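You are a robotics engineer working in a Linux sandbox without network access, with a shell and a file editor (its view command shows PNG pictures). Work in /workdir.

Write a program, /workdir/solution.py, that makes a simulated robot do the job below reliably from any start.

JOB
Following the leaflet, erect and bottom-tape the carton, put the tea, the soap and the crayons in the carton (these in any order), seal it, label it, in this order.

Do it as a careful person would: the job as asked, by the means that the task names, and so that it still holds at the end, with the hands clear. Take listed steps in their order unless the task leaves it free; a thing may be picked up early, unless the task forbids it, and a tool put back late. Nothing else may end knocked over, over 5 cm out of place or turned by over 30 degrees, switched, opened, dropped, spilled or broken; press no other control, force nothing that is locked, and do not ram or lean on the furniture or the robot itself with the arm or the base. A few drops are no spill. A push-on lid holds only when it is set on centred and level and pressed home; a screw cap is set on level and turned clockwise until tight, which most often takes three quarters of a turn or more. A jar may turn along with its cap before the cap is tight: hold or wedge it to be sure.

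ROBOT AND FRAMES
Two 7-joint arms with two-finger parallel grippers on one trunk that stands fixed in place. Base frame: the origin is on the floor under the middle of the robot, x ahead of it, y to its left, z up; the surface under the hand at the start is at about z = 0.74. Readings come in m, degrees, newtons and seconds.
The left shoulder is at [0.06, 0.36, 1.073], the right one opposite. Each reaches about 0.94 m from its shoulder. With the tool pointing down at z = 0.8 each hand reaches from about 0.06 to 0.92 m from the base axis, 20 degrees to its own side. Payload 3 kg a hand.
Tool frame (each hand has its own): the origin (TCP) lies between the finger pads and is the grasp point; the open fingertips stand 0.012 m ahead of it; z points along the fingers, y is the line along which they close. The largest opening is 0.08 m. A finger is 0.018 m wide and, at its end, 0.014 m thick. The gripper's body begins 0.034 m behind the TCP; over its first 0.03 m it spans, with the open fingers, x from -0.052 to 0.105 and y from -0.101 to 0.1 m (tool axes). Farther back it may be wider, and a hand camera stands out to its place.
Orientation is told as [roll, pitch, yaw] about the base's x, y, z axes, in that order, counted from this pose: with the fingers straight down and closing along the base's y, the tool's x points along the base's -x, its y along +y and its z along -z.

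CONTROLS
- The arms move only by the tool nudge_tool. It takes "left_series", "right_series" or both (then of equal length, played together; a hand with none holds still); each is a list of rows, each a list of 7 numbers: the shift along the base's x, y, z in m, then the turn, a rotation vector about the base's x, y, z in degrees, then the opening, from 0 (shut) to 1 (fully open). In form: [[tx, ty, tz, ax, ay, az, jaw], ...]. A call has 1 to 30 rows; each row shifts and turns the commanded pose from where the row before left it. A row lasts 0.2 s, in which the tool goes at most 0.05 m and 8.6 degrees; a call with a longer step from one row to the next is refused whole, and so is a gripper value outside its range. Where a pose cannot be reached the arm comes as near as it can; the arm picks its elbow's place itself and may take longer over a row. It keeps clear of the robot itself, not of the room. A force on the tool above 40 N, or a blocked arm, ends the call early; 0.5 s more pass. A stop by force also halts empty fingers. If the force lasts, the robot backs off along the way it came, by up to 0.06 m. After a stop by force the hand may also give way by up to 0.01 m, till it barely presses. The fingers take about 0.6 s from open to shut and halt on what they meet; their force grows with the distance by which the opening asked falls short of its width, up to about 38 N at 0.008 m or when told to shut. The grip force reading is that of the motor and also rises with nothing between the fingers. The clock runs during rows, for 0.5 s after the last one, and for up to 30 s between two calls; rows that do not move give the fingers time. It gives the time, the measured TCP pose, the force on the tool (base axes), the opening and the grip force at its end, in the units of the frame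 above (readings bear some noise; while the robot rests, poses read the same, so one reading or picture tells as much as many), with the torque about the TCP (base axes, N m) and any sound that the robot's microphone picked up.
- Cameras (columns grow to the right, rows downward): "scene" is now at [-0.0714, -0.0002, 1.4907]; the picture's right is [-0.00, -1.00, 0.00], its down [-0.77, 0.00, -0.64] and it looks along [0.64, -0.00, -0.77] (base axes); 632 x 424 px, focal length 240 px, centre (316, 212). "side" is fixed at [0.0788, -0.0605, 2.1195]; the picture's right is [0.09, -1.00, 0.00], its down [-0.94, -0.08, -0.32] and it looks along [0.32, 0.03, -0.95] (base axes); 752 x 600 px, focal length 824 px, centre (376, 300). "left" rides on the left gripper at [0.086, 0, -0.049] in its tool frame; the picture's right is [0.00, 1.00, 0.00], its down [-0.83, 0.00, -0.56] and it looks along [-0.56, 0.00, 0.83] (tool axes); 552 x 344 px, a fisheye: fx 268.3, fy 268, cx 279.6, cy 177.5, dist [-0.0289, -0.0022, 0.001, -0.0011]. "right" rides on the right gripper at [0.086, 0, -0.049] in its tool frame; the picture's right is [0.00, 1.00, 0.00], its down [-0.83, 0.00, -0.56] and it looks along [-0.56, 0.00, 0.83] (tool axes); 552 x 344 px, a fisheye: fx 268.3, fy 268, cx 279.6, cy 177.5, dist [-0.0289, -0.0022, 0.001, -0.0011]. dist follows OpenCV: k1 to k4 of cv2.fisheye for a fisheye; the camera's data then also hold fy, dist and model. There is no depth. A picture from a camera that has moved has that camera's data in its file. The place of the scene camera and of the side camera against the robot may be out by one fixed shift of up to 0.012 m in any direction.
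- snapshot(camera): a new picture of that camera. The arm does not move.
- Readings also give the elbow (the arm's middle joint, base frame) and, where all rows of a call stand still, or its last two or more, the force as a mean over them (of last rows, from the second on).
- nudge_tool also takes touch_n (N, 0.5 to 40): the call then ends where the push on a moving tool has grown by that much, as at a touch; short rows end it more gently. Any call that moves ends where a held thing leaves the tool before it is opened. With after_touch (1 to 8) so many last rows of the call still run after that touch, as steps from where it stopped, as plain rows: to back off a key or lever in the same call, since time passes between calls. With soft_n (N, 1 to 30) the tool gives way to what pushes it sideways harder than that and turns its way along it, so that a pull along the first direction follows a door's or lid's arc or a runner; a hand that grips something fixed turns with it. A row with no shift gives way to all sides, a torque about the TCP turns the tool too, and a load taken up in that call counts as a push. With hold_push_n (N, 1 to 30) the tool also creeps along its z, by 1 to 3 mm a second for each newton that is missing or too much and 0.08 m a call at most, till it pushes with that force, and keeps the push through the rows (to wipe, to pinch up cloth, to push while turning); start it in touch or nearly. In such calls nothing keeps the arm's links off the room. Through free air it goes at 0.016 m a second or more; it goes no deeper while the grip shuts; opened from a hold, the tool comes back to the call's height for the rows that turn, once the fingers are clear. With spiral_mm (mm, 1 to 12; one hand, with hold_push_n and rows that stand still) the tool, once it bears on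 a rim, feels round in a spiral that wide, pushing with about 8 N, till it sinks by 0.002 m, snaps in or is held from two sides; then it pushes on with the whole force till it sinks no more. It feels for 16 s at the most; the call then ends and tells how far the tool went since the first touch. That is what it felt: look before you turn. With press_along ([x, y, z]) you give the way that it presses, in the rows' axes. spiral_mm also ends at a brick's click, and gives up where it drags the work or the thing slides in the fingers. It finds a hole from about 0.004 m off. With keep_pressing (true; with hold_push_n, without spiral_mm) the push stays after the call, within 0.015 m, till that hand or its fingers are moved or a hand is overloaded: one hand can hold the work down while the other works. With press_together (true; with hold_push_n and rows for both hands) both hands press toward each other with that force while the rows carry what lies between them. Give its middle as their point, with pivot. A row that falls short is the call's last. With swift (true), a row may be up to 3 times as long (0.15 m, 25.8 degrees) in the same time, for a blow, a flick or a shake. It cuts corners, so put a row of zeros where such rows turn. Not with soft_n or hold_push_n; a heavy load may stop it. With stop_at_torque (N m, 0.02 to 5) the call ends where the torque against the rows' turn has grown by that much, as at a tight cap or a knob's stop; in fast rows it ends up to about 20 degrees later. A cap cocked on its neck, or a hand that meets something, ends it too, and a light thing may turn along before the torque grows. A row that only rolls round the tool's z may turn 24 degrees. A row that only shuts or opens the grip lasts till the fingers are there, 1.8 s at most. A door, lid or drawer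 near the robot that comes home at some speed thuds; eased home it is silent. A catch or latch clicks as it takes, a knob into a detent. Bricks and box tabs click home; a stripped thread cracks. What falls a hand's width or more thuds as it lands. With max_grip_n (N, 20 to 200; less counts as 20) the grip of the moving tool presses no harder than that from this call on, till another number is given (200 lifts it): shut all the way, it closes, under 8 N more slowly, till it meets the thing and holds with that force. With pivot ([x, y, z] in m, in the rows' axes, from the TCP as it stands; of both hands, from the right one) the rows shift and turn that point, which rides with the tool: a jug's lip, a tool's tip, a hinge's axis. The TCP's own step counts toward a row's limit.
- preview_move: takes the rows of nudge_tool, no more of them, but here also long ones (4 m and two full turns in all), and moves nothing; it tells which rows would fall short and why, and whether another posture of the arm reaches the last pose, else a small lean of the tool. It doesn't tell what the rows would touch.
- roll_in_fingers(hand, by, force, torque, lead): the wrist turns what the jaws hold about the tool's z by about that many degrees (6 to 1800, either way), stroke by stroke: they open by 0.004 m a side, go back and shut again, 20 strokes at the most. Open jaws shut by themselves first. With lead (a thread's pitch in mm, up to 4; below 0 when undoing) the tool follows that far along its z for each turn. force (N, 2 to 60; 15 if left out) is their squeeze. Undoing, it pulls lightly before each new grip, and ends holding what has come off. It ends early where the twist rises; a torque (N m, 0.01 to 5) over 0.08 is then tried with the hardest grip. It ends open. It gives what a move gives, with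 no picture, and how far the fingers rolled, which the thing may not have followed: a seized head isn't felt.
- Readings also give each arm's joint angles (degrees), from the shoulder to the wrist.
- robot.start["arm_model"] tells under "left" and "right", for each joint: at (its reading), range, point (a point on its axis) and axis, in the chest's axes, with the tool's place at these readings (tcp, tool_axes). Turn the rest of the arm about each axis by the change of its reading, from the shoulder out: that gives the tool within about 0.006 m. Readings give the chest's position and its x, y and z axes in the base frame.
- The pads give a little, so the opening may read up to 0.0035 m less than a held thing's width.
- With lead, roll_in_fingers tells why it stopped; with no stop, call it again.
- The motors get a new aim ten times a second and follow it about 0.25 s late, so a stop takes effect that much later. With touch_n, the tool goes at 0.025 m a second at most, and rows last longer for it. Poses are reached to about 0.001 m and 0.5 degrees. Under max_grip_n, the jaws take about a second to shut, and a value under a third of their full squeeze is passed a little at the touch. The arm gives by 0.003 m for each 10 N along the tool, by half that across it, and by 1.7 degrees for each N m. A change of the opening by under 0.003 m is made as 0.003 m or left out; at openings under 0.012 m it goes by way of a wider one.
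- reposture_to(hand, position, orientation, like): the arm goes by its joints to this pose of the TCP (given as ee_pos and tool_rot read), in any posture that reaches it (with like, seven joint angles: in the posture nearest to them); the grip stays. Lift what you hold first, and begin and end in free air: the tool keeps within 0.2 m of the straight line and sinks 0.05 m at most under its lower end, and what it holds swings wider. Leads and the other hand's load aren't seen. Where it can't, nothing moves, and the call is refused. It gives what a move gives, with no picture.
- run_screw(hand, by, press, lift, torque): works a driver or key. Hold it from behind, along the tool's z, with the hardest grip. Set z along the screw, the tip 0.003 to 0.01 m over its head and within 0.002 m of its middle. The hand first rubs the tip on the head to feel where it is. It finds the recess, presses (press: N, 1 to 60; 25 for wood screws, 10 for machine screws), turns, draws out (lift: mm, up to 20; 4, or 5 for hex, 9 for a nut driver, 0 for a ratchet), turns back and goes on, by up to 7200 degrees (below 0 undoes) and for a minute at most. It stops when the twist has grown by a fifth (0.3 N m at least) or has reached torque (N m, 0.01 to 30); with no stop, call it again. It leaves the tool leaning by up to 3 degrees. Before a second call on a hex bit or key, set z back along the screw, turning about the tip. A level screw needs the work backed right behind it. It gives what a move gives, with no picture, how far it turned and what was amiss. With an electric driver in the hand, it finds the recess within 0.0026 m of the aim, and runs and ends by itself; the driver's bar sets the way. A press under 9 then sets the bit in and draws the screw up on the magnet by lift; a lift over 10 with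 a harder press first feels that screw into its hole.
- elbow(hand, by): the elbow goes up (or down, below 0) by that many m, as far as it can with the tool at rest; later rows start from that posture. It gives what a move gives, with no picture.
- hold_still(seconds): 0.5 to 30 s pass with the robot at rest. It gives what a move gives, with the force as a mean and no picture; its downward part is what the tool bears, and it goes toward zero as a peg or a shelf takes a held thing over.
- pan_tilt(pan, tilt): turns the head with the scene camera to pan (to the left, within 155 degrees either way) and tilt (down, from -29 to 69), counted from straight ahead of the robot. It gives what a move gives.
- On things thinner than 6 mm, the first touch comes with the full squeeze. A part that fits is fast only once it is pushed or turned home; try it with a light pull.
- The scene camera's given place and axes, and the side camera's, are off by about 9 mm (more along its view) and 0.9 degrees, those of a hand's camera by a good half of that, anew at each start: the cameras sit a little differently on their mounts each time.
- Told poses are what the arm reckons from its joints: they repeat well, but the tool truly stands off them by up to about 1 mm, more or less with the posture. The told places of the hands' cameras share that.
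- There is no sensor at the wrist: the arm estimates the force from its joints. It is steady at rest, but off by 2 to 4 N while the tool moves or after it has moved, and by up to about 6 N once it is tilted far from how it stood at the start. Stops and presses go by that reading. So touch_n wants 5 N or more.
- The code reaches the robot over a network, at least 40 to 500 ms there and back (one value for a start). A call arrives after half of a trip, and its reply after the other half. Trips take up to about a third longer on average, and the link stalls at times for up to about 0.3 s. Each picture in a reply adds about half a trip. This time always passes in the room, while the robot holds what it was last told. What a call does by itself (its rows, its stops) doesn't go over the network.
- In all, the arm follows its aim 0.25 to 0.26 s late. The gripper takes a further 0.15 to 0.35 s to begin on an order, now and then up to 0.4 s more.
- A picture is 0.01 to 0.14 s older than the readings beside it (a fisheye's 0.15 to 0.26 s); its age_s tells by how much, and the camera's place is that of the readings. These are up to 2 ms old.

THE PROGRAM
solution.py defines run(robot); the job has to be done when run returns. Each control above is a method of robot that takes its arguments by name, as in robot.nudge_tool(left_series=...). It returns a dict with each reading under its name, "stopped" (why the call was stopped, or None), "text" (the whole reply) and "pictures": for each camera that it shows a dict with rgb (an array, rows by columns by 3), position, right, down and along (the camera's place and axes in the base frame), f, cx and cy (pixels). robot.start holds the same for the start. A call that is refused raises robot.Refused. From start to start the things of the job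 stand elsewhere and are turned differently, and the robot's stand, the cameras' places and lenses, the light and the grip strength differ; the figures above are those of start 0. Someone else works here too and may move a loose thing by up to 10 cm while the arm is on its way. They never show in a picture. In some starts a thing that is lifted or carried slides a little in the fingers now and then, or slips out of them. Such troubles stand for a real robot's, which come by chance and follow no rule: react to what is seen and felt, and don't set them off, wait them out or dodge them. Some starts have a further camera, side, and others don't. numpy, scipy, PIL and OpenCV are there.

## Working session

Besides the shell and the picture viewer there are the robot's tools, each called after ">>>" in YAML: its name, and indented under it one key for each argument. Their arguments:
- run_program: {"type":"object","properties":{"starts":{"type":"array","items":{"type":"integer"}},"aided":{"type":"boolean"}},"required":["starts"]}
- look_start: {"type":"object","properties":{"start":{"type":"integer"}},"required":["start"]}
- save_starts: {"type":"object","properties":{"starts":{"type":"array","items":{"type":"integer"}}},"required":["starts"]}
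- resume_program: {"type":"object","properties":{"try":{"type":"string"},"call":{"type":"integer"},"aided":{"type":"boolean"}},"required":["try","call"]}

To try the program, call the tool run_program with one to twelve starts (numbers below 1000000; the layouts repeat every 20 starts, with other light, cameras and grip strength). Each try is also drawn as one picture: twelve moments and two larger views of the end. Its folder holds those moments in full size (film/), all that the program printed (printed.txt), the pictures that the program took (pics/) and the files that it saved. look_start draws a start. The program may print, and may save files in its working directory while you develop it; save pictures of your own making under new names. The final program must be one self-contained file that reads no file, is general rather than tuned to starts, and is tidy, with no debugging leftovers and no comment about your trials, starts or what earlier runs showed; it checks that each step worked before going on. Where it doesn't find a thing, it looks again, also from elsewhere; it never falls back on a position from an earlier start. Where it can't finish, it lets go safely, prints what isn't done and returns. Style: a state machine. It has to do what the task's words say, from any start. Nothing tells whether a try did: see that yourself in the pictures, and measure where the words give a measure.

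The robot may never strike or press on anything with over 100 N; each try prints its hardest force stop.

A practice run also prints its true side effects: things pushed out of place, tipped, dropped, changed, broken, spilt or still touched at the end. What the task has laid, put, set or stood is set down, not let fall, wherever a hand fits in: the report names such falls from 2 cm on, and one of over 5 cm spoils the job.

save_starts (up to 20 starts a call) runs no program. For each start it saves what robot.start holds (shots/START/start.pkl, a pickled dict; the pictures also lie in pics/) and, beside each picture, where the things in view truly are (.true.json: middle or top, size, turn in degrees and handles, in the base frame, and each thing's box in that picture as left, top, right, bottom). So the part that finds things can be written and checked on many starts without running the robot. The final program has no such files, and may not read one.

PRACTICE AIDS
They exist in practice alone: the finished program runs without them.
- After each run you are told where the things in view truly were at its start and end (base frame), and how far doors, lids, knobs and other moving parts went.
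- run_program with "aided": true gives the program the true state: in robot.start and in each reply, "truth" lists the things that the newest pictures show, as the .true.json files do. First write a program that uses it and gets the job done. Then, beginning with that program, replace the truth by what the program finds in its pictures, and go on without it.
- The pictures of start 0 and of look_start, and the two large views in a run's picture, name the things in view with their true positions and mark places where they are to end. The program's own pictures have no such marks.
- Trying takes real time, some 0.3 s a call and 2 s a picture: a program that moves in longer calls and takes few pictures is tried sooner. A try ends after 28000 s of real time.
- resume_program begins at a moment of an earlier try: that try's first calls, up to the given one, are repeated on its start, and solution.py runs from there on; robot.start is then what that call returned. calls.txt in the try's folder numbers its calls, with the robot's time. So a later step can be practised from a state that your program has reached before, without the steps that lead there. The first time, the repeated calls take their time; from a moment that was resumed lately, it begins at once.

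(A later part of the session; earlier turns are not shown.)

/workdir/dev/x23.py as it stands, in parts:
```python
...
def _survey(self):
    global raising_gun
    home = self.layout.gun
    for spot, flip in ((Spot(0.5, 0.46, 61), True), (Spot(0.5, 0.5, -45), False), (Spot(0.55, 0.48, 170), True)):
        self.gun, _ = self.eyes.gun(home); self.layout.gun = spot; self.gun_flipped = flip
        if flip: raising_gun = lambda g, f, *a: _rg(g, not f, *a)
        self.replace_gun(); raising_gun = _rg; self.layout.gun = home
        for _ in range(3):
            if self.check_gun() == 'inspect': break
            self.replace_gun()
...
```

>>> resume_program:
  try: "073_start63"
  call: 434
  aided: true

```text
start 63: the program ran to its end; ended at 862 s after 20 calls; force stops 0; side effects: return gun is still touched; picture: runs/082_start63/film.png
truly, at the start (base frame, m): tea middle [0.534, -0.035, 0.77], turned 101.0 degrees; carton inside top [0.445, 0.25, 0.813], turned -90.0 degrees; soap middle [0.355, -0.08, 0.757], turned -178.0 degrees; crayons middle [0.459, -0.301, 0.754], turned 99.0 degrees; return waybill middle [0.565, -0.19, 0.815], turned -90.0 degrees; label feeder middle [0.591, -0.19, 0.777], turned -90.0 degrees; carton right wall middle [0.49, 0.08, 0.744], turned to 2.0 degrees (shut 90.0, open 0.0); carton left top flap middle [0.572, 0.28, 0.748], turned to 0.0 degrees (shut 90.0, open 0.0); carton back top flap middle [0.576, 0.11, 0.751], turned to 0.0 degrees (shut 90.0, open 0.0); red tape gun middle [0.534, 0.504, 0.769], turned 10.0 degrees; carton back wall middle [0.49, 0.11, 0.751], turned to 178.0 degrees (shut 90.0, open 0.0); carton left wall middle [0.49, 0.28, 0.748], turned to 2.0 degrees (shut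 90.0, open 0.0); carton front top flap middle [0.576, 0.25, 0.742], turned to 0.0 degrees (shut 90.0, open 0.0); carton right bottom flap middle [0.408, 0.08, 0.744], turned to -0.0 degrees (shut 90.0, open 0.0); carton back bottom flap middle [0.404, 0.11, 0.751], turned to 0.0 degrees (shut 90.0, open 0.0); carton left bottom flap middle [0.408, 0.28, 0.748], turned to 0.0 degrees (shut 90.0, open 0.0)
truly, at the end (base frame, m): carton middle [0.511, 0.191, 0.792], turned -13.0 degrees; tea middle [0.448, 0.135, 0.777], turned -103.0 degrees; crayons middle [0.538, 0.113, 0.795], turned 77.0 degrees; return waybill middle [0.565, -0.19, 0.815], turned -90.0 degrees; red tape gun middle [0.554, 0.557, 0.899], turned -119.0 degrees; carton back top flap middle [0.489, 0.071, 0.872], turned to 36.8 degrees (shut 90.0, open 0.0); carton left top flap middle [0.433, 0.137, 0.84], turned to 88.4 degrees (shut 90.0, open 0.0); carton front top flap middle [0.505, 0.168, 0.869], turned to 42.7 degrees (shut 90.0, open 0.0); carton back wall middle [0.485, 0.05, 0.792], turned to 92.7 degrees (shut 90.0, open 0.0); carton right top flap middle [0.562, 0.104, 0.84], turned to 88.3 degrees (shut 90.0, open 0.0); carton left wall middle [0.398, 0.143, 0.792], turned to 87.3 degrees (shut 90.0, open 0.0); carton right bottom flap middle [0.562, 0.104, 0.745], turned to 89.7 degrees (shut 90.0, open 0.0); carton front bottom flap middle [0.502, 0.157, 0.742], turned to 90.0 degrees (shut 90.0, open 0.0); end stop middle [0.6, 0.94, 0.79], turned -90.0 degrees; label feeder middle [0.591, -0.19, 0.777], turned -90.0 degrees; thumb nut middle [0.455, 0.91, 0.749], turned 90.0 degrees
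truly, parts that move: carton right wall turns from 90 (shut) to 0 (open) degrees: 2 at the start, 2 to 2 on the way, 2 at the end; carton left top flap turns from 90 (shut) to 0 (open) degrees: 0 at the start, 0 to 88.4 on the way, 88.4 at the end; carton back top flap turns from 90 (shut) to 0 (open) degrees: 0 at the start, 0 to 36.8 on the way, 36.8 at the end; carton back wall turns from 90 (shut) to 0 (open) degrees: 178 at the start, 92.7 to 178 on the way, 92.7 at the end; carton left wall turns from 90 (shut) to 0 (open) degrees: 2 at the start, 2 to 87.3 on the way, 87.3 at the end; carton front top flap turns from 90 (shut) to 0 (open) degrees: 0 at the start, 0 to 42.7 on the way, 42.7 at the end; carton right bottom flap turns from 90 (shut) to 0 (open) degrees: -0 at the start, -0 to 89.7 on the way, 89.7 at the end; carton back bottom flap turns from 90 (shut) to 0 (open) degrees: 0 at the start, 0 to 0 on the way, 0 at the end
survey: there is nothing under the left hand
stopped at recover
```

```bash
cd /workdir; bash L 082 | cut -c1-150 | grep -v 'withdraw\|snapshots\|replace_gun+[678] ' | sed 's/replace_gun//' | head -70 | paste -sd' ' | sed 's/   see/\nsee/g'
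```

```text
/workdir/runs/082_start63 == survey @434 
see gun  533 509 10 False err -0.9 1.8 0.4 (0.86, 0.68, 9157, True) (0.89, 0.78, 6338, True) 444 +10 t847 L F-1,1,-4 w21.8  445 +10 t850 L F1,0,-5 w21.8  446 +12 t854 L F0,1,-5 w21.8  447 +13 t855 L F0,2,-4 w21.8  448 +13 t856 L F0,2,-5 w21.8  449 +13 t857 L F-1,1,-5 w21.8  450 +13 t858 L F-1,2,-5 w21.8  451 +13 t859 L F0,1,-4 w21.8  452 +13 t860 L F1,2,-5 w21.8  453 +13 t861 L F1,1,-5 w21.8  454 +13 t862 L F0,1,-3 w21.8  !! survey: there is nothing under the left hand == recover @454 !! stopped at recover real 30 cpu 2
```

```bash
cd /workdir; wc -l src/*; cat src/d_job.py
```

```text
  338 src/a_base.py
  139 src/a_pic.py
  271 src/a_shapes.py
  159 src/b_eyes.py
  374 src/c_plan.py
  541 src/d_job.py
 1822 total
# ---------------------------------------------------------------------------- the job

class Job:
    """The state machine. Each state is a method that returns the name of the next one.

    survey > make_room > lay_out > stand_up > inspect. From there on, inspect checks the carton after
    each step and picks the next: square, place_tube, spread, fold_ends, fold_sides, take_gun (> tape >
    return_gun > check_gun), turn_over, spread, pack, the same folding and taping, place_parcel,
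    take_label (> stick_label), finish. Any trouble leads to recover, too much of it to give_up.
    """

    STEPS = ('erect the carton', 'tape the bottom', *(f'pack the {name}' for name in GOODS), 'tape the top', 'label the carton')
    MOST_VISITS = 9

    def __init__(self, robot):
        self.arms = Arms(robot)
        self.eyes = Eyes(robot, self.arms)
        self.state, self.visits, self.done = 'survey', Counter(), set()
        self.layout = self.flat = None
        self.carton = self.before = None                # the carton as last seen or expected, and as it was before the step
        self.good_home = None                           # the pose in which the good in the hand was taken up
        self.gun = self.gripped_hub = None              # where the gun last lay while it is in use, and how it is held
        self.gun_flipped = False
        self.packed, self.sounded_right, self.dabbed = {}, False, False

    def run(self):
        while self.state:
            self.visits[self.state] += 1
            if self.state != 'inspect' and self.visits[self.state] > self.MOST_VISITS:
                self.state = 'give_up'
            try:
                self.state = getattr(self, self.state)()
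            except (Trouble, self.arms.robot.Refused) as trouble:
                print(f'{self.state}: {trouble}')
                self.state = 'recover'
        missing = [step for step in self.STEPS if step not in self.done]
        print('Not done: ' + ', '.join(missing) if missing else 'The carton is packed, sealed and labelled.')

    def expect(self, **changes):
        self.before, self.carton = self.carton, self.carton._replace(**changes)

    def look_at_carton(self):
        """Measures the carton. Tells whether it stands."""
        seen = self.eyes.carton(*filter(None, (self.carton, self.before)))
        self.flat, self.carton, self.before = (None, seen, None) if isinstance(seen, Carton) else (seen, None, None)
        return self.carton is not None

    def askew(self):
        return self.carton.end == 'bottom' and self.carton.skew < 83 and max(self.carton.flaps) < 20

    def inspect(self):
        if not self.look_at_carton():
            return 'lay_out'
        box, _, flaps, end = self.carton
        if flaps == SEALED:
            return 'check_tape'
        if self.askew():
            return 'square' if box.heading > 35 else 'place_tube'
        self.done.add('erect the carton')
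        if min(flaps) > (43 if self.visits['fold_sides'] < 4 else 30):
            return 'take_gun' if box.near(self.layout.work, 0.01, 5) or self.visits['centre'] > 2 else 'centre'
        if not box.near(self.layout.work, *((0.015, 5) if end == 'bottom' and abs(flaps[2]) < 10 else (0.05, 20))):
            return 'place_tube'
        if end == 'top':
            self.layout.open_carton = box
            for name in [name for name in self.layout.goods if self.eyes.holds(box, name) and self.visits['pack']]:
                self.packed[name] = self.layout.goods.pop(name)
                self.done.add(f'pack the {name}')
            if self.layout.goods:
                return 'pack' if max(flaps[2:]) < -52 else 'spread'
        if min(flaps[:2]) < 40:
            return 'fold_ends' if max(flaps[2:]) < -23 else 'spread'
        return 'fold_sides'

    def check_tape(self):
        box, _, _, end = self.carton
        if f'tape the {end}' in self.done or self.sounded_right and self.eyes.taped(box, RIM[end]):
            self.done.add(f'tape the {end}')
        elif self.visits['tape'] < 2:
            return 'take_gun'
        return 'turn_over' if end == 'bottom' else 'check_label'

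    def check_label(self):
        if not self.eyes.labelled(label_place(self.carton.box), RIM['top'] + CARD):
            return 'place_parcel'
        if not self.dabbed:
            return 'dab_label'
        self.done.add('label the carton')
        return 'finish'

    def finish(self):
        self.arms.park()

    # ---- trouble

    def holds_gun(self):
        return self.gripped_hub is not None and self.arms.holds('left')

    def withdraw(self):
        """Puts a good in the hand back, and takes the hands away from the work."""
        arms = self.arms
        if arms.holds('right') and self.good_home:
            self.set_down(self.good_home)
        free = [h for h in HANDS if not (h == 'left' and self.holds_gun())]
        arms.go(**{h: [arms.aim[h].opened(min(arms.width(h) / 0.08 + 0.2, 1))] for h in free})
        arms.go(**{h: [arms.aim[h].shifted(-0.015 * arms.aim[h].R[:, 2])] for h in free}, exact=False)
        arms.park(*free)

    def recover(self):
        self.withdraw()
        if self.holds_gun():
            return 'return_gun'
        if self.gun and self.visits['check_gun'] < 6:
            return 'check_gun'
        return 'inspect' if self.carton else 'make_room' if self.layout and self.layout.work else 'survey'

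    def give_up(self):
        for action in self.withdraw, self.drop_nothing, self.withdraw:
            with suppress(Trouble, self.arms.robot.Refused):
                action()

    def drop_nothing(self):
        """Lowers whatever the hands still hold till it rests on something."""
        self.gripped_hub = self.good_home = None
        for hand in filter(self.arms.holds, HANDS):
            self.arms.lower(hand, self.arms.aim[hand].at_height(0.02))

    # ---- getting ready

    def survey(self):
        self.layout, self.flat = self.eyes.survey()
        self.layout.choose_places(self.flat)
        return 'make_room'

    def make_room(self):
        names = self.layout.in_the_way()
        if not names:
            return 'lay_out'
        name = max(names, key=lambda name: round(self.layout.best_grip(name, MOVING)[2], 3))
        self.layout.goods[name] = self.eyes.good(name, self.layout.goods[name])
        if name in self.layout.in_the_way():
            self.put_aside(name)
        return 'make_room'

    def put_aside(self, name):
        pose, spot, room = self.layout.best_grip(name, MOVING)
        if room < 0.001:
            return self.drag(name)
        goal, room = self.layout.free_place(name)
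        if room < 0:
            raise Trouble(f'there is no room to put the {name} aside')
        self.take_good(name, pose)
        self.set_down(Pose(goal.world(spot.local(pose.p)), goal.axes @ spot.axes.T @ pose.R, pose.jaw))
        self.layout.goods[name].spot = goal
        if not self.eyes.good_in_place(name, self.layout.goods[name]):
            self.layout.goods[name] = self.eyes.good(name, self.layout.goods[name])

    def drag(self, name):
        arms, (pose, shift) = self.arms, self.layout.best_drag(name)
        arms.travel(right=pose.raised(0.02))
        arms.press('right', pose, 9)
        arms.move('right', arms.aim['right'].shifted(shift), step=0.006)

    def take_good(self, name, pose):
        good = self.layout.goods[name]
        self.arms.travel(right=pose.raised(0.05))
        if not self.eyes.good_in_place(name, good):
            raise Trouble(f'the {name} has been moved')
        self.arms.move('right', pose, step=0.015)
        if abs(self.arms.grip('right', 0.0) - good.size[1]) > 0.006:
            raise Trouble(f'the {name} is not between the fingers')
        self.good_home = pose

    def set_down(self, pose):
        self.arms.travel(right=pose.raised(0.02).opened(None))
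        self.arms.lower('right', pose.raised(0.001))
        self.arms.grip('right', pose.jaw)
        self.good_home = None
        self.arms.move('right', pose.raised(0.1))

    # ---- erecting the carton

    def lay_out(self):
        """Slides the flat carton under the left fingertips to where it is opened, its bottom flaps toward the robot."""
        arms, goal = self.arms, self.layout.stand.moved(by=-90)
        self.flat = flat = self.eyes.flat(self.flat)
        if flat.near(goal, 0.025, 10):
            return 'stand_up'
        by = wrap(goal.heading - flat.heading)
        by += 3 * np.sign(by)                           # the card lags behind the fingers
        yaw = -60 - by / 2
        if not flat.near(goal, 0.04, 180):              # both fingers bear only if they slide abreast
            yaw += wrap(heading_of(goal.origin - flat.origin) - yaw, 180)
            yaw += 180 * (yaw < -185) - 180 * (yaw > 55)
            by = np.clip(yaw + by, -185, 55) - yaw
        way = [flat] + [Spot(goal.x, goal.y, flat.heading + part) for part in np.linspace(0, by, 7)]
        self.flat = way[-1]
        way = [touching(spot(0.02, 0, 0.011), leaning(level(yaw + spot.heading - flat.heading), 0), 1.0) for spot in way]
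        arms.park('right')
        arms.travel(left=way[0].raised(0.025))
        if not self.eyes.flat_in_place(flat):
            raise Trouble('the flat carton has been moved')
        arms.press('left', way[0], 11)
        arms.move('left', *[pose.shifted(arms.aim['left'].p - way[0].p) for pose in way], step=0.02)
        arms.move('left', way[-1].raised(0.05))
        return 'lay_out'

    def stand_up(self):
        """Lifts a bottom flap, stands the carton up by it and swings it open once, after which it stands by itself."""
        arms, flat, stand = self.arms, self.flat, self.layout.stand
        arms.travel(left=pinning(flat, 0.025), right=lifting_flap(flat, 3, 0.082).raised(0.02))
        arms.go([pinning(flat, 0.002)], [lifting_flap(flat, 3, 0.082)], step=0.005)
        arms.move('right', *[lifting_flap(flat, a, 0.066) for a in (3, 12, 25, 40, 55)],
                  lifting_flap(flat, 65, 0.064), lifting_flap(flat, 65, 0.042), step=0.006)
        grip = arms.aim['right']._replace(p=flat(0.049, -0.049 - 0.047 * cos(65), 0.01 + 0.047 * sin(65)), jaw=0.0)
        arms.move('right', grip, step=0.008)
        if not 0.0015 < arms.grip('right', 0.0) < 0.006:
            raise Trouble('the bottom flap is not between the fingers')
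        self.before, self.carton = flat, Carton(stand.moved(by=72), 40, (0, 0, 0, -27), 'bottom')
        swinging, holding = opening(stand, 3)
        ready = swinging.shifted(0.02 * stand.a)
        arms.move('left', arms.aim['left'].raised(0.05), ready.shifted(0.1 * stand.n))
        arms.move('right', Pose(grip.p + 0.08 * UP + 0.03 * flat.n, lifting_flap(flat, 0, 0).R), holding.raised(0.015), step=0.02)
        arms.move('right', holding.raised(0.015), holding.raised(0.015), holding, step=0.005)
        arms.move('left', ready, step=0.02)
        arms.go(*zip(*[opening(stand, skew) for skew in np.linspace(3, 90, 10)]), step=0.008)
        arms.wait(2)
        arms.go(*zip(*[opening(stand, skew) for skew in np.linspace(90, 35, 6)]), step=0.008)
        arms.grip('right', 0.5)
        arms.go([arms.aim['left'].shifted(0.08 * stand.n)], [arms.aim['right'].raised(0.07)])
        return 'inspect'

    def square(self):
        """Pushes the sharp corners together well past square, so that the tube springs back to square."""
        box, skew, *_ = self.carton
        self.carton = self.carton._replace(box=Spot(box.x, box.y, heading_of(LENGTH * box.a + WIDTH * level(box.heading + skew)) - 35), skew=88)
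        self.arms.travel(**dict(zip(HANDS, squeezing(box, skew, skew, 0.03))))
        self.arms.go(*zip(*[squeezing(box, skew, angle) for angle in np.linspace(skew, 135, 10)]), step=0.008)
        self.arms.wait(2)
        self.arms.go(*zip(*[squeezing(box, skew, angle) for angle in np.linspace(135, 60, 6)]), step=0.008)
        return 'inspect'

    def place_tube(self):
        """Takes the tube by its front flap to the work place, or back to where it can be squared."""
        arms, carton = self.arms, self.carton
        goal = self.layout.stand.moved(by=52) if self.askew() else self.layout.work
        way = [holding_front_flap(carton.box.toward(goal, share), *carton[1:]) for share in np.linspace(0, 1, 10)]
        arms.park('right')
        arms.travel(left=way[0].opened(0.6))
        if arms.grip('left', 0.0) < 0.0015:
            raise Trouble('the front flap is not between the fingers')
        arms.move('left', *[pose.raised(0.002) for pose in way], way[-1], step=0.02)
        arms.grip('left', 0.4)
        self.carton = carton._replace(box=goal)
        return 'inspect'

    # ---- shutting an end

    def spread(self):
        """Bends the long flaps outward, clear of the short ones; at the top so far that the hand can reach in."""
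        arms, box, rim = self.arms, self.carton.box, RIM[self.carton.end]
        most, rest = (80, 38) if self.carton.end == 'bottom' else (115, 67)
        start = -vec(*self.carton.flaps[2:])
        levers = np.interp(start - start[::-1], (-25, 0, 25), (0.058, 0.053, 0.042))   # evens out the two pushes, or the tube would slide

        def both(angles):
            return [[spreading(box, rim, side, angle, lever) for angle in column]
                    for side, column, lever in zip((1, -1), np.transpose(angles), levers)]

        arms.travel(**{h: way[0] for h, way in zip(HANDS, both([start - 14]))})
        arms.go(*both([np.minimum(start + by, most) for by in np.linspace(0, most - start.min(), 14)]))
        arms.wait(1 if self.carton.end == 'bottom' else 4)
        arms.go(*both([(angle, angle) for angle in np.linspace(most, rest - 20, 5)]))
        self.carton = self.carton._replace(flaps=(0, 0, -rest, -rest))
        return 'inspect'

    def fold_ends(self):
        """Folds a short flap in by pressing on its edge, which pins the light carton to the table meanwhile."""
        box, rim = self.carton.box, RIM[self.carton.end]
        flaps = list(self.carton.flaps)
        standing, end = (0, -1) if flaps[0] < 40 else (1, 1)
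        angles = np.linspace(flaps[standing], 90, 10)
        way = [folding_end(box, rim, end, angle, np.interp(angle, (20, 60), (0.068, 0.074))) for angle in angles]
        self.arms.travel(left=Arms.PARK['left'], right=way[0].raised(0.015))
        self.arms.move('right', *way, step=0.004)
        self.arms.move('right', *[folding_end(box, rim, end, angle, 0.059, 0.013) for angle in (100, 110)], step=0.008)
        self.arms.move('right', *[folding_end(box, rim, end, angle, 0.075) for angle in range(90, 39, -10)], step=0.015)
        flaps[standing] = 54
        self.carton = self.carton._replace(flaps=tuple(flaps))
        return 'inspect'

    def fold_sides(self):
        """Folds the long flaps over the short ones, which are held down for it, and creases them."""
        arms, box, rim = self.arms, self.carton.box, RIM[self.carton.end]
        starts = {h: max(angle - 15, -80) for h, angle in zip(HANDS, self.carton.flaps[2:])}
        arms.travel(left=beside_flap(box, rim, 1, starts['left']), right=holding_ends(box, rim, -0.08))
        if max(self.carton.flaps[2:]) < 25:
            arms.move('right', holding_ends(box, rim, 0.02), step=0.01)
        for hand, side in SIDE.items():
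            if hand == 'right':
                arms.travel(right=beside_flap(box, rim, side, starts[hand]))
            way = [folding_side(box, rim, side, angle) for angle in np.linspace(starts[hand], 90, 14)]
            arms.move(hand, *way, way[-1].raised(-0.007), step=0.008)
        arms.wait(8)
        arms.go(*[[folding_side(box, rim, side, angle) for angle in (75, 60, 45, 30, 10)] for side in (1, -1)])
        self.carton = self.carton._replace(flaps=(88, 88, 48, 48))
        return 'inspect'

    def slide(self, goal):
        """Slides the carton between both hands."""
        box, rim = self.carton.box, RIM[self.carton.end]

        def both(spot, gap):
            return [[pushing(spot, rim, side, gap)] for side in (1, -1)]

        self.arms.travel(**{h: way[0] for h, way in zip(HANDS, both(box, 0.012))})
        self.arms.go(*both(box, -0.002), step=0.005)
        self.carton = self.carton._replace(box=goal)
        self.arms.go(*both(goal, -0.002), step=0.01)
        self.arms.go(*both(goal, 0.012), step=0.01)
        return 'inspect'

    def centre(self):
        return self.slide(self.layout.work)

    # ---- taping

    def gun_way(self):
        """From over the gun's place to beside the carton. The gun is rolled on edge first, where its weight cannot twist it."""
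        box, lying = self.carton.box, gripping_gun(self.gun, 44)
        on_edge, hanging = taping(box.moved(left=0.1), RIM['bottom'], ((0.14, 0.18, 150, 0), (0.0, 0.1, 100, 0)))
        return lying.at_height(0.2), on_edge._replace(p=vec(0.62, self.layout.gun.y / 2 + 0.12, TABLE + 0.44)), hanging

    def lift_gun(self):
        arms, gun = self.arms, self.gun
        pose = gripping_gun(gun).opened(0.55)
        behind = pose.shifted(-0.012 * gun.a)
        arms.travel(left=behind.raised(0.06)._replace(R=turn(30 * UP) @ pose.R))
        arms.move('left', behind.raised(0.06))
        if not self.eyes.gun_in_place(gun):
            raise Trouble('the gun has been moved')
        arms.move('left', behind, pose, step=0.01)
        if abs(arms.grip('left', 0.0) - 0.022) > 0.004:
            raise Trouble("the gun's handle is not between the fingers")
        self.gripped_hub = self.eyes.hub()
        arms.move('left', *[gripping_gun(gun, rolled) for rolled in range(4, 45, 4)], exact=False)

    def take_gun(self):
        in_use = self.gun
        self.gun, self.gun_flipped = self.eyes.gun(in_use or self.layout.gun)
        if self.gun_flipped:
            return 'replace_gun'
        if not in_use and not self.gun.near(self.layout.gun, 0.03, 18):
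            self.layout.gun = self.gun                  # someone has given it a new place
        self.lift_gun()
        lifted, on_edge, hanging = self.gun_way()
        self.arms.move('left', lifted, on_edge, step=0.025, exact=False)
        self.arms.straighten('left')
        self.arms.cross('left', hanging)
        return 'tape'

    def tape(self):
        """Runs the gun up the near wall, along the seam and down the far wall, while the right hand holds the carton."""
        arms, box, rim = self.arms, self.carton.box, RIM[self.carton.end]
        if not self.eyes.carton(self.carton).box.near(box, 0.008, 3):
            raise Trouble('the carton has been moved')
        slip = self.eyes.gun_slip(self.gripped_hub)
        if (abs(slip) > (0.01, 4)).any():
            raise Trouble('the gun has slipped in the fingers')
        slip[1] += 1.5                                  # the twist at the near wall makes it pivot
        twist = np.interp(arms.reading['left_grasp_force'], (20, 38), (22, 15))

        def roll(way, step):
            arms.move('left', *taping(box, rim, way, slip, twist, self.carton.skew), step=step)
            return arms.heard

        arms.heard = ''
        arms.travel(right=holding_seam(box, rim, -0.06))
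        arms.press('right', holding_seam(box, rim, 0.004), 25)
        self.expect(flaps=SEALED)
        roll(TAPE_START, 0.025)
        self.sounded_right = False
        caught = 'rip' in roll(TAPE_NEAR, 0.005)
        roll(TAPE_CORNER, 0.005)
        slip = self.eyes.gun_slip(self.gripped_hub)
        landing = taping(box, rim, TAPE_LAND, slip)[0]
        arms.press('left', landing.raised(0.005), arms.force('left')[2] + 10)
        felt = vec(arms.aim['left'].p[2] - landing.p[2], 0)
        slip += felt
        roll(TAPE_LAND, 0.005)
        clear = holding_lid(box, rim, -0.05)
        arms.move('right', arms.aim['right'].raised(0.02), arms.aim['right'].raised(0.04).shifted(-0.14 * box.n),
                  clear.shifted(0.06 * box.a - 0.12 * box.n))
        slip = self.eyes.gun_slip(self.gripped_hub) + felt
        roll(TAPE_TOP, 0.008)
        arms.move('right', clear)
        arms.press('right', holding_lid(box, rim, 0.004), 20)
        slip = self.eyes.gun_slip(self.gripped_hub) + felt + (0, 1)
        torn = 'snap' in roll(TAPE_FAR, 0.005)
        arms.heard = ''
        for stage in TAPE_CUT:
            if 'snap' in roll([stage], 0.005):
                self.sounded_right = caught and not torn
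                break
        roll([(*stage[:3], 0), *TAPE_END], 0.02)
        arms.park('right')
        return 'return_gun'

    def return_gun(self):
        _, on_edge, hanging = self.gun_way()
        self.arms.move('left', self.arms.aim['left'].at_height(hanging.p[2] - TABLE - 0.02), exact=False)
        if self.arms.aim['left'].R[2, 0] < -0.4:
            self.arms.cross('left', hanging)
            self.arms.cross('left', on_edge)
        self.gun = self.layout.gun
        pose = gripping_gun(self.gun)
        self.arms.move('left', pose.raised(0.15), pose.raised(0.06), step=0.025, exact=False)
        self.arms.lower('left', pose)
        self.arms.grip('left', 0.55)
        self.arms.move('left', self.arms.aim['left'].shifted(-0.012 * self.gun.a))
        return 'check_gun'

    def check_gun(self):
        self.gripped_hub = None
        self.gun, self.gun_flipped = self.eyes.gun(self.gun)
        if not self.gun_flipped and self.gun.near(self.layout.gun, 0.025, 15):
            self.gun = None
        return 'replace_gun' if self.gun and self.visits['replace_gun'] < 4 else 'inspect'

    def replace_gun(self):
        """Stands the fallen gun on its nose by the end of its handle, which swivels between the pads, and lays it down at its place."""
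        arms, flipped, angles = self.arms, self.gun_flipped, np.linspace(0, 90, 13)
        facing, = cheapest((strain('left', *raising_gun(self.gun, flipped, facing, 0)[:2]), facing) for facing in (1, -1))
        up = [raising_gun(self.gun, flipped, facing, angle) for angle in angles]
        down = [raising_gun(self.layout.gun, False, -facing if flipped else facing, angle) for angle in angles]
        arms.travel(left=up[0].raised(0.04).opened(0.55))
        arms.move('left', up[0], step=0.01)
        if abs(arms.grip('left', 0.0) - 0.022) > 0.004:
            raise Trouble("the gun's handle is not between the fingers")
        arms.move('left', *up, up[-1].raised(0.02), step=0.015)
        self.gun = self.layout.gun
        arms.move('left', down[-1].raised(0.02), step=0.015)
        arms.press('left', down[-1].raised(0.005), arms.force('left')[2] + 12)
        longer = arms.aim['left'].p[2] - down[-1].p[2]
        arms.move('left', *[pose.raised(longer * sin(angle)) for pose, angle in zip(down, angles)][::-1], step=0.015)
        arms.grip('left', 0.55)
        return 'check_gun'

    # ---- turning it upright and packing it

    def turn_over(self):
        """Clamps the carton between the open fingertips of both hands and turns it end over end."""
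        arms, box, work = self.arms, self.carton.box, self.layout.work

        def both(*stages):
            return [[clamping(box.toward(work, stage[0] / 180), side, *stage) for stage in stages] for side in (1, -1)]

        arms.travel(**{h: way[0] for h, way in zip(HANDS, both((0, 0.02)))})
        arms.go(*both((0, -0.005)), step=0.005)
        self.expect(box=work, skew=180 - self.carton.skew, flaps=(0, 0, 0, 0), end='top')
        arms.go(*both(*[(turned, -0.005, 0.008) for turned in np.linspace(0, 180, 30)]))
        arms.go(*both((180, -0.005)), step=0.004)
        arms.go(*both((180, 0.025)), step=0.01)
        self.visits = Counter(turn_over=self.visits['turn_over'])
        return 'inspect'

    def pack(self):
        arms, layout, box = self.arms, self.layout, self.carton.box
        name = next(iter(layout.goods))
        good = layout.goods[name] = self.eyes.good(name, layout.goods[name])
        style, (ahead, yaw) = packing_style(name, good.size), BERTHS[name]
        pose, _, room = layout.best_grip(name, [style])
        if room < 0.003:
            self.put_aside(name)
            return 'pack'
        arms.park('left')
        self.take_good(name, pose)
        floor = 2 * CARD + (self.packed['soap'].size[2] if name == 'crayons' else 0)
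        down = Pose(box(ahead, 0, max(0.069, floor + good.size[2] + style.over_top - 0.002)), leaning(level(box.heading + yaw), 0))
        arms.travel(right=down.raised(0.035))
        arms.lower('right', down)
        arms.grip('right', pose.jaw)
        self.good_home = None
        arms.move('right', down.at_height(0.26))
        return 'inspect'

    # ---- labelling

    def place_parcel(self):
        """Slides the sealed carton between both hands to where it leaves room at the feeder."""
        box = self.carton.box
        goal = self.layout.labelling_place(box)
        if box.near(goal, 0.015, 180) or self.visits['place_parcel'] > 2:
            return 'take_label'
        return self.slide(goal)

    def take_label(self):
        """Pinches the end of the label that stands out of the feeder and peels it off."""
        arms, top = self.arms, FEEDER[2]
        arms.park('left')
        self.layout.label = label = self.eyes.label(self.layout.label)
        ready = holding_label(label, -0.08, top + 0.005, 0.4)
        arms.travel(right=ready)
        arms.move('right', holding_label(label, -0.04, top + 0.005), holding_label(label, -0.04, top + 0.013), step=0.006)
        arms.move('right', holding_label(label, -0.042, top + 0.017, 0.2))
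        arms.move('right', holding_label(label, -0.044, top + 0.021, 0.0))
        arms.grip('right', 0.0)
        arms.move('right', holding_label(label, -0.04, top + 0.09), step=0.005)
        arms.move('right', holding_label(label, -0.04, top + 0.2))
        if arms.width('right') < 0.00005:
            raise Trouble('the label is not between the fingers')
        return 'stick_label'

    def stick_label(self):
        """Sets the label's free end on the front flap, pins it there and lets go."""
        arms, lid = self.arms, RIM['top'] + CARD
        label = label_place(self.carton.box)
        start = laying_label(label, lid, 0)
        arms.travel(left=pressing_label(label, 0.04, -0.16, lid + 0.04))
        arms.move('right', start.raised(0.1), start.raised(0.015))
        arms.move('right', start, laying_label(label, lid, 0.02), step=0.004)
        arms.move('left', pressing_label(label, 0.04, -0.012, lid + 0.03), step=0.02)
        arms.go([pressing_label(label, 0.04, -0.012, lid - 0.002)], [laying_label(label, lid, 0.04)], step=0.004)
        arms.grip('right', 0.25)
        arms.move('right', arms.aim['right'].shifted(-0.04 * label.a), step=0.004)
        arms.move('right', arms.aim['right'].shifted(0.14 * label.n + 0.03 * UP))
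        return 'dab_label'

    def dab_label(self):
        arms, label, lid = self.arms, label_place(self.carton.box), RIM['top'] + CARD
        if np.linalg.norm(arms.aim['left'].p - label(up=lid)) > 0.06:
            arms.travel(left=pressing_label(label, 0.04, 0, lid + 0.02))
        for left in (0, -0.02, 0.02):
            arms.move('left', *[pressing_label(label, ahead, left, lid + height)
                                for ahead in np.linspace(0.04, -0.04, 5) for height in (0.02, 0.003, -0.002, -0.002, 0.02)], step=0.012)
        self.dabbed = True
        return 'inspect'


def run(robot):
    Job(robot).run()
```

```bash
cd /workdir; cat src/a_base.py
```

```text
"""Erects, bottom-tapes, packs, seals and labels a carton with two arms.

The job is a state machine (class Job). Every state measures what it works on with the hand
cameras, acts, checks the outcome and names the next state. Lengths are in m, angles in degrees.
"""
from collections import Counter, namedtuple
from contextlib import suppress
from copy import copy
from itertools import combinations, permutations, product

import cv2
import numpy as np
from scipy.optimize import least_squares
from scipy.spatial.transform import Rotation

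# ---------------------------------------------------------------------------- sizes of things

TABLE = 0.74
LENGTH, WIDTH, CARD, FLAP = 0.204, 0.144, 0.0035, 0.071     # carton, between the middles of its walls
RIM = {'bottom': 0.172, 'top': 0.103}                       # height of the long hinges of the end that is up
FLAT = (0.344, 0.243)                                       # the carton as it lies folded
GOODS = {'tea': (0.075, 0.05, 0.06), 'soap': (0.085, 0.052, 0.034), 'crayons': (0.1, 0.048, 0.028)}
LABEL = (0.113, 0.066)
FEEDER = (0.118, 0.12, 0.075)
LEAFLET, LEAFLET_SLOPE = (0.193, 0.42, 0.265), 0.5
GUN_GRIP = np.array([-0.026, -0.016, 0.029])                # on the handle, from the lying gun's middle
ROLLER = np.array([0.168, -0.037, 0.0])                     # the gun's roller, from that grip
HUB, HUB_RADIUS = np.array([0.067, -0.024, -0.026]), 0.036  # the hub of its roll, in the gripping tool's axes
LENS = np.array([0.086, 0.0, -0.049])                       # a hand's camera, in the tool's axes
HANDS = ('left', 'right')
SIDE = {'left': 1, 'right': -1}

# ---------------------------------------------------------------------------- geometry

X, Y, UP = np.eye(3)
SHOULDER = {hand: np.array([0.06, 0.36 * side, 1.073]) for hand, side in SIDE.items()}
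DOWN = np.diag([-1.0, 1.0, -1.0])                           # the tool's axes with the fingers straight down


def vec(*parts):
    return np.array(parts, float)


def unit(v):
    return v / np.maximum(np.linalg.norm(v, axis=-1, keepdims=True), 1e-12)


def sin(angle):
    return np.sin(np.radians(angle))


def cos(angle):
    return np.cos(np.radians(angle))


def acos(value):
    return np.degrees(np.arccos(np.clip(value, -1, 1)))


def wrap(angle, period=360):
    return (angle + period / 2) % period - period / 2


def level(angle):
    """The level unit vector with this heading."""
    return np.array([cos(angle), sin(angle), 0 * angle]).T


def heading_of(v):
    return np.degrees(np.arctan2(v[..., 1], v[..., 0]))


def turn(rotation_vector):
    return Rotation.from_rotvec(rotation_vector, degrees=True).as_matrix()


def turn_between(start, end):
    return Rotation.from_matrix(end @ start.T).as_rotvec(degrees=True)


class Spot:
    """A place on the table with a heading: a points ahead, n to the left. Calling it gives a point."""

    def __init__(self, x, y, heading):
        self.x, self.y, self.heading = x, y, heading
        self.origin, self.a, self.n = vec(x, y, TABLE), level(heading), level(heading + 90)
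        self.axes = np.stack([self.a, self.n, UP], 1)

    def __call__(self, ahead=0.0, left=0.0, up=0.0):
        return self.origin + self.axes @ vec(ahead, left, up)

    def __iter__(self):
        return iter((self.x, self.y, self.heading))

    def __repr__(self):
        return f'({self.x:.3f}, {self.y:.3f}) heading {self.heading:.1f}'

    def world(self, points):
        return self.origin + np.asarray(points) @ self.axes.T

    def local(self, points):
        return (points - self.origin) @ self.axes

    def moved(self, ahead=0.0, left=0.0, by=0.0):
        return Spot(*self(ahead, left)[:2], self.heading + by)

    def toward(self, other, share):
        x, y, _ = self.origin + share * (other.origin - self.origin)
        return Spot(x, y, self.heading + share * wrap(other.heading - self.heading))

    def near(self, other, distance, angle):
        return (np.linalg.norm(self.origin - other.origin) < distance
                and abs(wrap(self.heading - other.heading)) <= angle)


class Pose(namedtuple('Pose', 'p R jaw', defaults=[None])):
    """The TCP, the tool's axes and the opening (None: as it is)."""

    def shifted(self, by):
        return self._replace(p=self.p + by)

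    def raised(self, by):
        return self.shifted(by * UP)

    def at_height(self, height):
        return self.raised(TABLE + height - self.p[2])

    def opened(self, jaw):
        return self._replace(jaw=jaw)


def tool_axes(z, x):
    z = unit(z)
    x = unit(x - z * (x @ z))
    return np.stack([x, np.cross(z, x), z], 1)


def leaning(toward, angle, camera_up=False):
    """Fingers tilted from straight down toward a level direction; the camera is behind or above them."""
    side = 1 if camera_up else -1
    return tool_axes(toward * sin(angle) - UP * cos(angle), side * (toward * cos(angle) + UP * sin(angle)))


def touching(point, R, jaw=None, with_part=(0, 0, 0.012)):
    """The pose that brings a part of the hand (by default the fingertips) to a point."""
    return Pose(point - R @ vec(*with_part), R, jaw)


def looking(eye, target, ahead=None):
    """The pose that puts the hand's camera at eye, aimed at target, the fingers on the side ahead."""
    along = unit(target - eye)
    ahead = unit(along * vec(1, 1, 0)) if ahead is None else ahead
    down = unit(ahead - along * (ahead @ along))
    R = tool_axes(0.827 * along - 0.562 * down, -0.562 * along - 0.827 * down)
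    return touching(eye, R, 1.0, LENS)


# ---------------------------------------------------------------------------- moving the arms

def posture(hand, p, R):
    """The seven joint angles with which an arm, its elbow up, takes a pose (or many places p)."""
    upper, lower = 0.3266, 0.3928                   # shoulder to elbow to wrist
    flange = p - 0.207 * R[:, 2] - SHOULDER[hand]
    forearm, under = unit(flange * (1, 1, 0)), -UP
    for _ in range(6):
        across = forearm @ R[:, :2]
        bent = np.where(((forearm - under / 2) @ R[:, :2] * across).sum(-1) < 0, -1, 1)     # the wrist bends a little backward too
        back = -unit(across) * bent[..., None]
        wrist = flange + 0.088 * back @ R[:, :2].T
        out, reach = unit(wrist * (1, 1, 0)), np.clip(np.linalg.norm(wrist, axis=-1), 0.1, 0.719)
        slope = acos(unit(wrist)[..., 2])
        lean = slope - acos((reach ** 2 + upper ** 2 - lower ** 2) / (2 * reach * upper)) - 14.6
        pitch = slope + acos((reach ** 2 + lower ** 2 - upper ** 2) / (2 * reach * lower)) + 12.1
        forearm, under = (sin(angle)[..., None] * out + cos(angle)[..., None] * UP for angle in (pitch, pitch + 90))
    mirror = -SIDE[hand]
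    return np.stack([mirror * heading_of(out), lean, 0 * lean, pitch - lean,
                     mirror * np.degrees(np.arctan2(bent * (np.cross(forearm, under) @ R[:, 2]), bent * (under @ R[:, 2]))),
                     bent * acos(forearm @ R[:, 2]), wrap(45 - mirror * heading_of(back)) - 45], -1)


def strain(hand, p, R):
    """0 where an arm takes a pose with ease, about 1 where one of its joints comes to its end."""
    _, _, _, elbow, twist, bend, last = np.moveaxis(posture(hand, p, R), -1, 0)
    return np.max([(90 - elbow) / 45, (elbow - 158) / 14, (abs(twist) - 125) / 35, (-10 - bend) / 20,
                   (abs(last + 45) - 135) / 30, 0 * elbow], 0)


class Trouble(Exception):
    """A step did not go as meant."""


class Arms:
    """Moves the hands through lists of poses and keeps the newest readings."""

    MIDDLE_YAW = {'left': -40, 'right': 25}     # a hand never turns through the yaw opposite to this
    PARK = {'left': looking(vec(0.4, 0.6, 1.24), vec(0.56, 0.44, TABLE), X),
            'right': looking(vec(0.38, -0.32, 1.24), vec(0.56, -0.22, TABLE), X)}

    def __init__(self, robot):
        self.robot, self.reading, self.heard = robot, robot.start, ''
        self.aim = {h: self.pose(h).opened(min(1.0, self.width(h) / 0.08)) for h in HANDS}

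    def pose(self, hand):
        R = Rotation.from_euler('xyz', self.reading[hand + '_tool_rot'], degrees=True).as_matrix() @ DOWN
        return Pose(vec(*self.reading[hand + '_ee_pos']), R)

    def width(self, hand):
        return self.reading[hand + '_width']

    def force(self, hand):
        return vec(*self.reading[hand + '_wrist_force'])

    def holds(self, hand):
        return self.aim[hand].jaw == 0 and self.width(hand) > 0.012

    def call(self, control, **arguments):
        self.reading = getattr(self.robot, control)(**arguments)
        self.heard += ' '.join(line for line in self.reading['text'].splitlines() if line.startswith('heard'))
        if self.reading['stopped']:
            self.aim = {h: self.pose(h).opened(self.aim[h].jaw) for h in HANDS}
            raise Trouble(self.reading['stopped'])

    def wait(self, seconds):
        self.call('hold_still', seconds=seconds)

    def tilt_and_yaw(self, hand, R):
        axis = np.cross(-UP, R[:, 2])
        tilt = unit(axis) * np.degrees(np.arctan2(np.linalg.norm(axis), -R[2, 2]))
        yaw = heading_of(-turn(-tilt) @ R[:, 0])
        return vec(tilt[0], tilt[1], self.MIDDLE_YAW[hand] + wrap(yaw - self.MIDDLE_YAW[hand]))

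    def between(self, hand, start, end, count):
        """count poses that lead from start to end, the tilt and the yaw changing evenly."""
        a, b = self.tilt_and_yaw(hand, start.R), self.tilt_and_yaw(hand, end.R)
        jaw = start.jaw if end.jaw is None else end.jaw
        poses = []
        for share in np.arange(1, count + 1) / count:
            v = a + share * (b - a)
            poses.append(Pose(start.p + share * (end.p - start.p), turn(v * (1, 1, 0)) @ turn(v * UP) @ DOWN, jaw))
        return poses

    def go(self, left=(), right=(), step=0.04, exact=True, **options):
        """Both hands pass their poses in time with each other, at most step a row."""
        ways = {h: list(way) for h, way in zip(HANDS, (left, right)) if len(way)}
        paths = {h: [self.aim[h]] for h in ways}
        for i in range(max(map(len, ways.values()))):
            ends = {h: way[min(i, len(way) - 1)] for h, way in ways.items()}
            count = 1
            for h, end in ends.items():
                start = paths[h][-1]
                change = self.tilt_and_yaw(h, end.R) - self.tilt_and_yaw(h, start.R)
                count = max(count, np.linalg.norm(end.p - start.p) / step, (np.hypot(*change[:2]) + abs(change[2])) / 8)
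            for h, end in ends.items():
                paths[h] += self.between(h, paths[h][-1], end, int(np.ceil(count)))
        self.follow({h: path[1:] for h, path in paths.items()}, exact, **options)

    def follow(self, paths, exact, **options):
        while any(paths.values()):
            series = {}
            for h in paths:
                part, paths[h] = [self.aim[h]] + paths[h][:30], paths[h][30:]
                series[h + '_series'] = [[*map(float, b.p - a.p), *map(float, turn_between(a.R, b.R)), float(b.jaw)]
                                         for a, b in zip(part, part[1:])]
                self.aim[h] = part[-1]
            self.call('nudge_tool', **series, **options)
            short = [h for h in paths if any(key.startswith(h + ' hand out of reach') for key in self.reading)]
            for h in short:
                meant, self.aim[h] = self.aim[h], self.pose(h).opened(self.aim[h].jaw)
                miss = np.linalg.norm(meant.p - self.aim[h].p) + np.linalg.norm(turn_between(meant.R, self.aim[h].R)) / 500
                if miss > (0.012 if exact else 0.1):
                    raise Trouble(f'the {h} hand cannot reach its pose')
            if short and any(paths.values()):
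                return self.go(**paths, exact=exact, **options)

    def move(self, hand, *poses, **options):
        self.go(**{hand: poses}, **options)

    def grip(self, hand, jaw):
        self.move(hand, self.aim[hand].opened(jaw))
        return self.width(hand)

    def lower(self, hand, pose):
        """Brings what a hand holds down to a pose, or till it rests on something: it may have slid in the fingers."""
        with suppress(Trouble):
            self.move(hand, pose.opened(None), step=0.005, touch_n=16)

    def press(self, hand, pose, force):
        """Brings a hand down on something at about this pose, till it bears on it with that force."""
        self.move(hand, pose.raised(0.006), step=0.015)
        self.move(hand, pose.raised(-0.001), step=0.003)
        for _ in range(6):
            missing = force - self.force(hand)[2]
            if missing < 3:
                return
            self.move(hand, self.aim[hand].raised(-min(missing / 3500, 0.004)), step=0.002)
        raise Trouble(f'there is nothing under the {hand} hand')

    def travel(self, exact=True, **goals):
        """Hands rise clear of everything on the table, swing over their goals and come down to them."""
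        low = {h: [self.aloft(self.aim[h])] for h in goals if self.aim[h].p[2] < TABLE + 0.31}
        if low:
            self.go(**low, exact=False)
        for h in [h for h in goals if not self.swing(h, self.aloft(goals[h]))]:
            self.cross(h, self.aloft(goals[h]))
        self.go(**{h: [goal] for h, goal in goals.items()}, exact=exact)

    @staticmethod
    def aloft(pose):
        return pose.at_height(max(0.33, pose.p[2] - TABLE))

    def swing(self, hand, pose):
        """Goes to a pose by the joints and so sheds the crooked posture that builds up over rows. Tells whether it could."""
        joints = posture(hand, pose.p, pose.R)
        if np.linalg.norm(pose.p - self.aim[hand].p) < 0.03 and abs(joints - self.reading[hand + '_joint angles']).max() < 15:
            return True
        try:
            self.call('reposture_to', hand=hand, position=pose.p.tolist(), like=joints.tolist(),
                      orientation=Rotation.from_matrix(pose.R @ DOWN).as_euler('xyz', degrees=True).tolist())
        except self.robot.Refused:
            return False
        self.aim[hand] = pose.opened(self.aim[hand].jaw)
        return True

    def cross(self, hand, pose):
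        """Goes through free air: by the joints if that can be done, else by rows."""
        if not self.swing(hand, pose):
            self.move(hand, pose, exact=False)
            self.straighten(hand)

    def straighten(self, hand):
        self.call('elbow', hand=hand, by=0.3)
        self.swing(hand, self.aim[hand])

    def park(self, *hands):
        """Takes hands out of the way, to where they overlook the table."""
        away = [h for h in hands or HANDS if np.linalg.norm(self.aim[h].p - self.PARK[h].p) > 0.005]
        if away:
            self.travel(**{h: self.PARK[h] for h in away})
```

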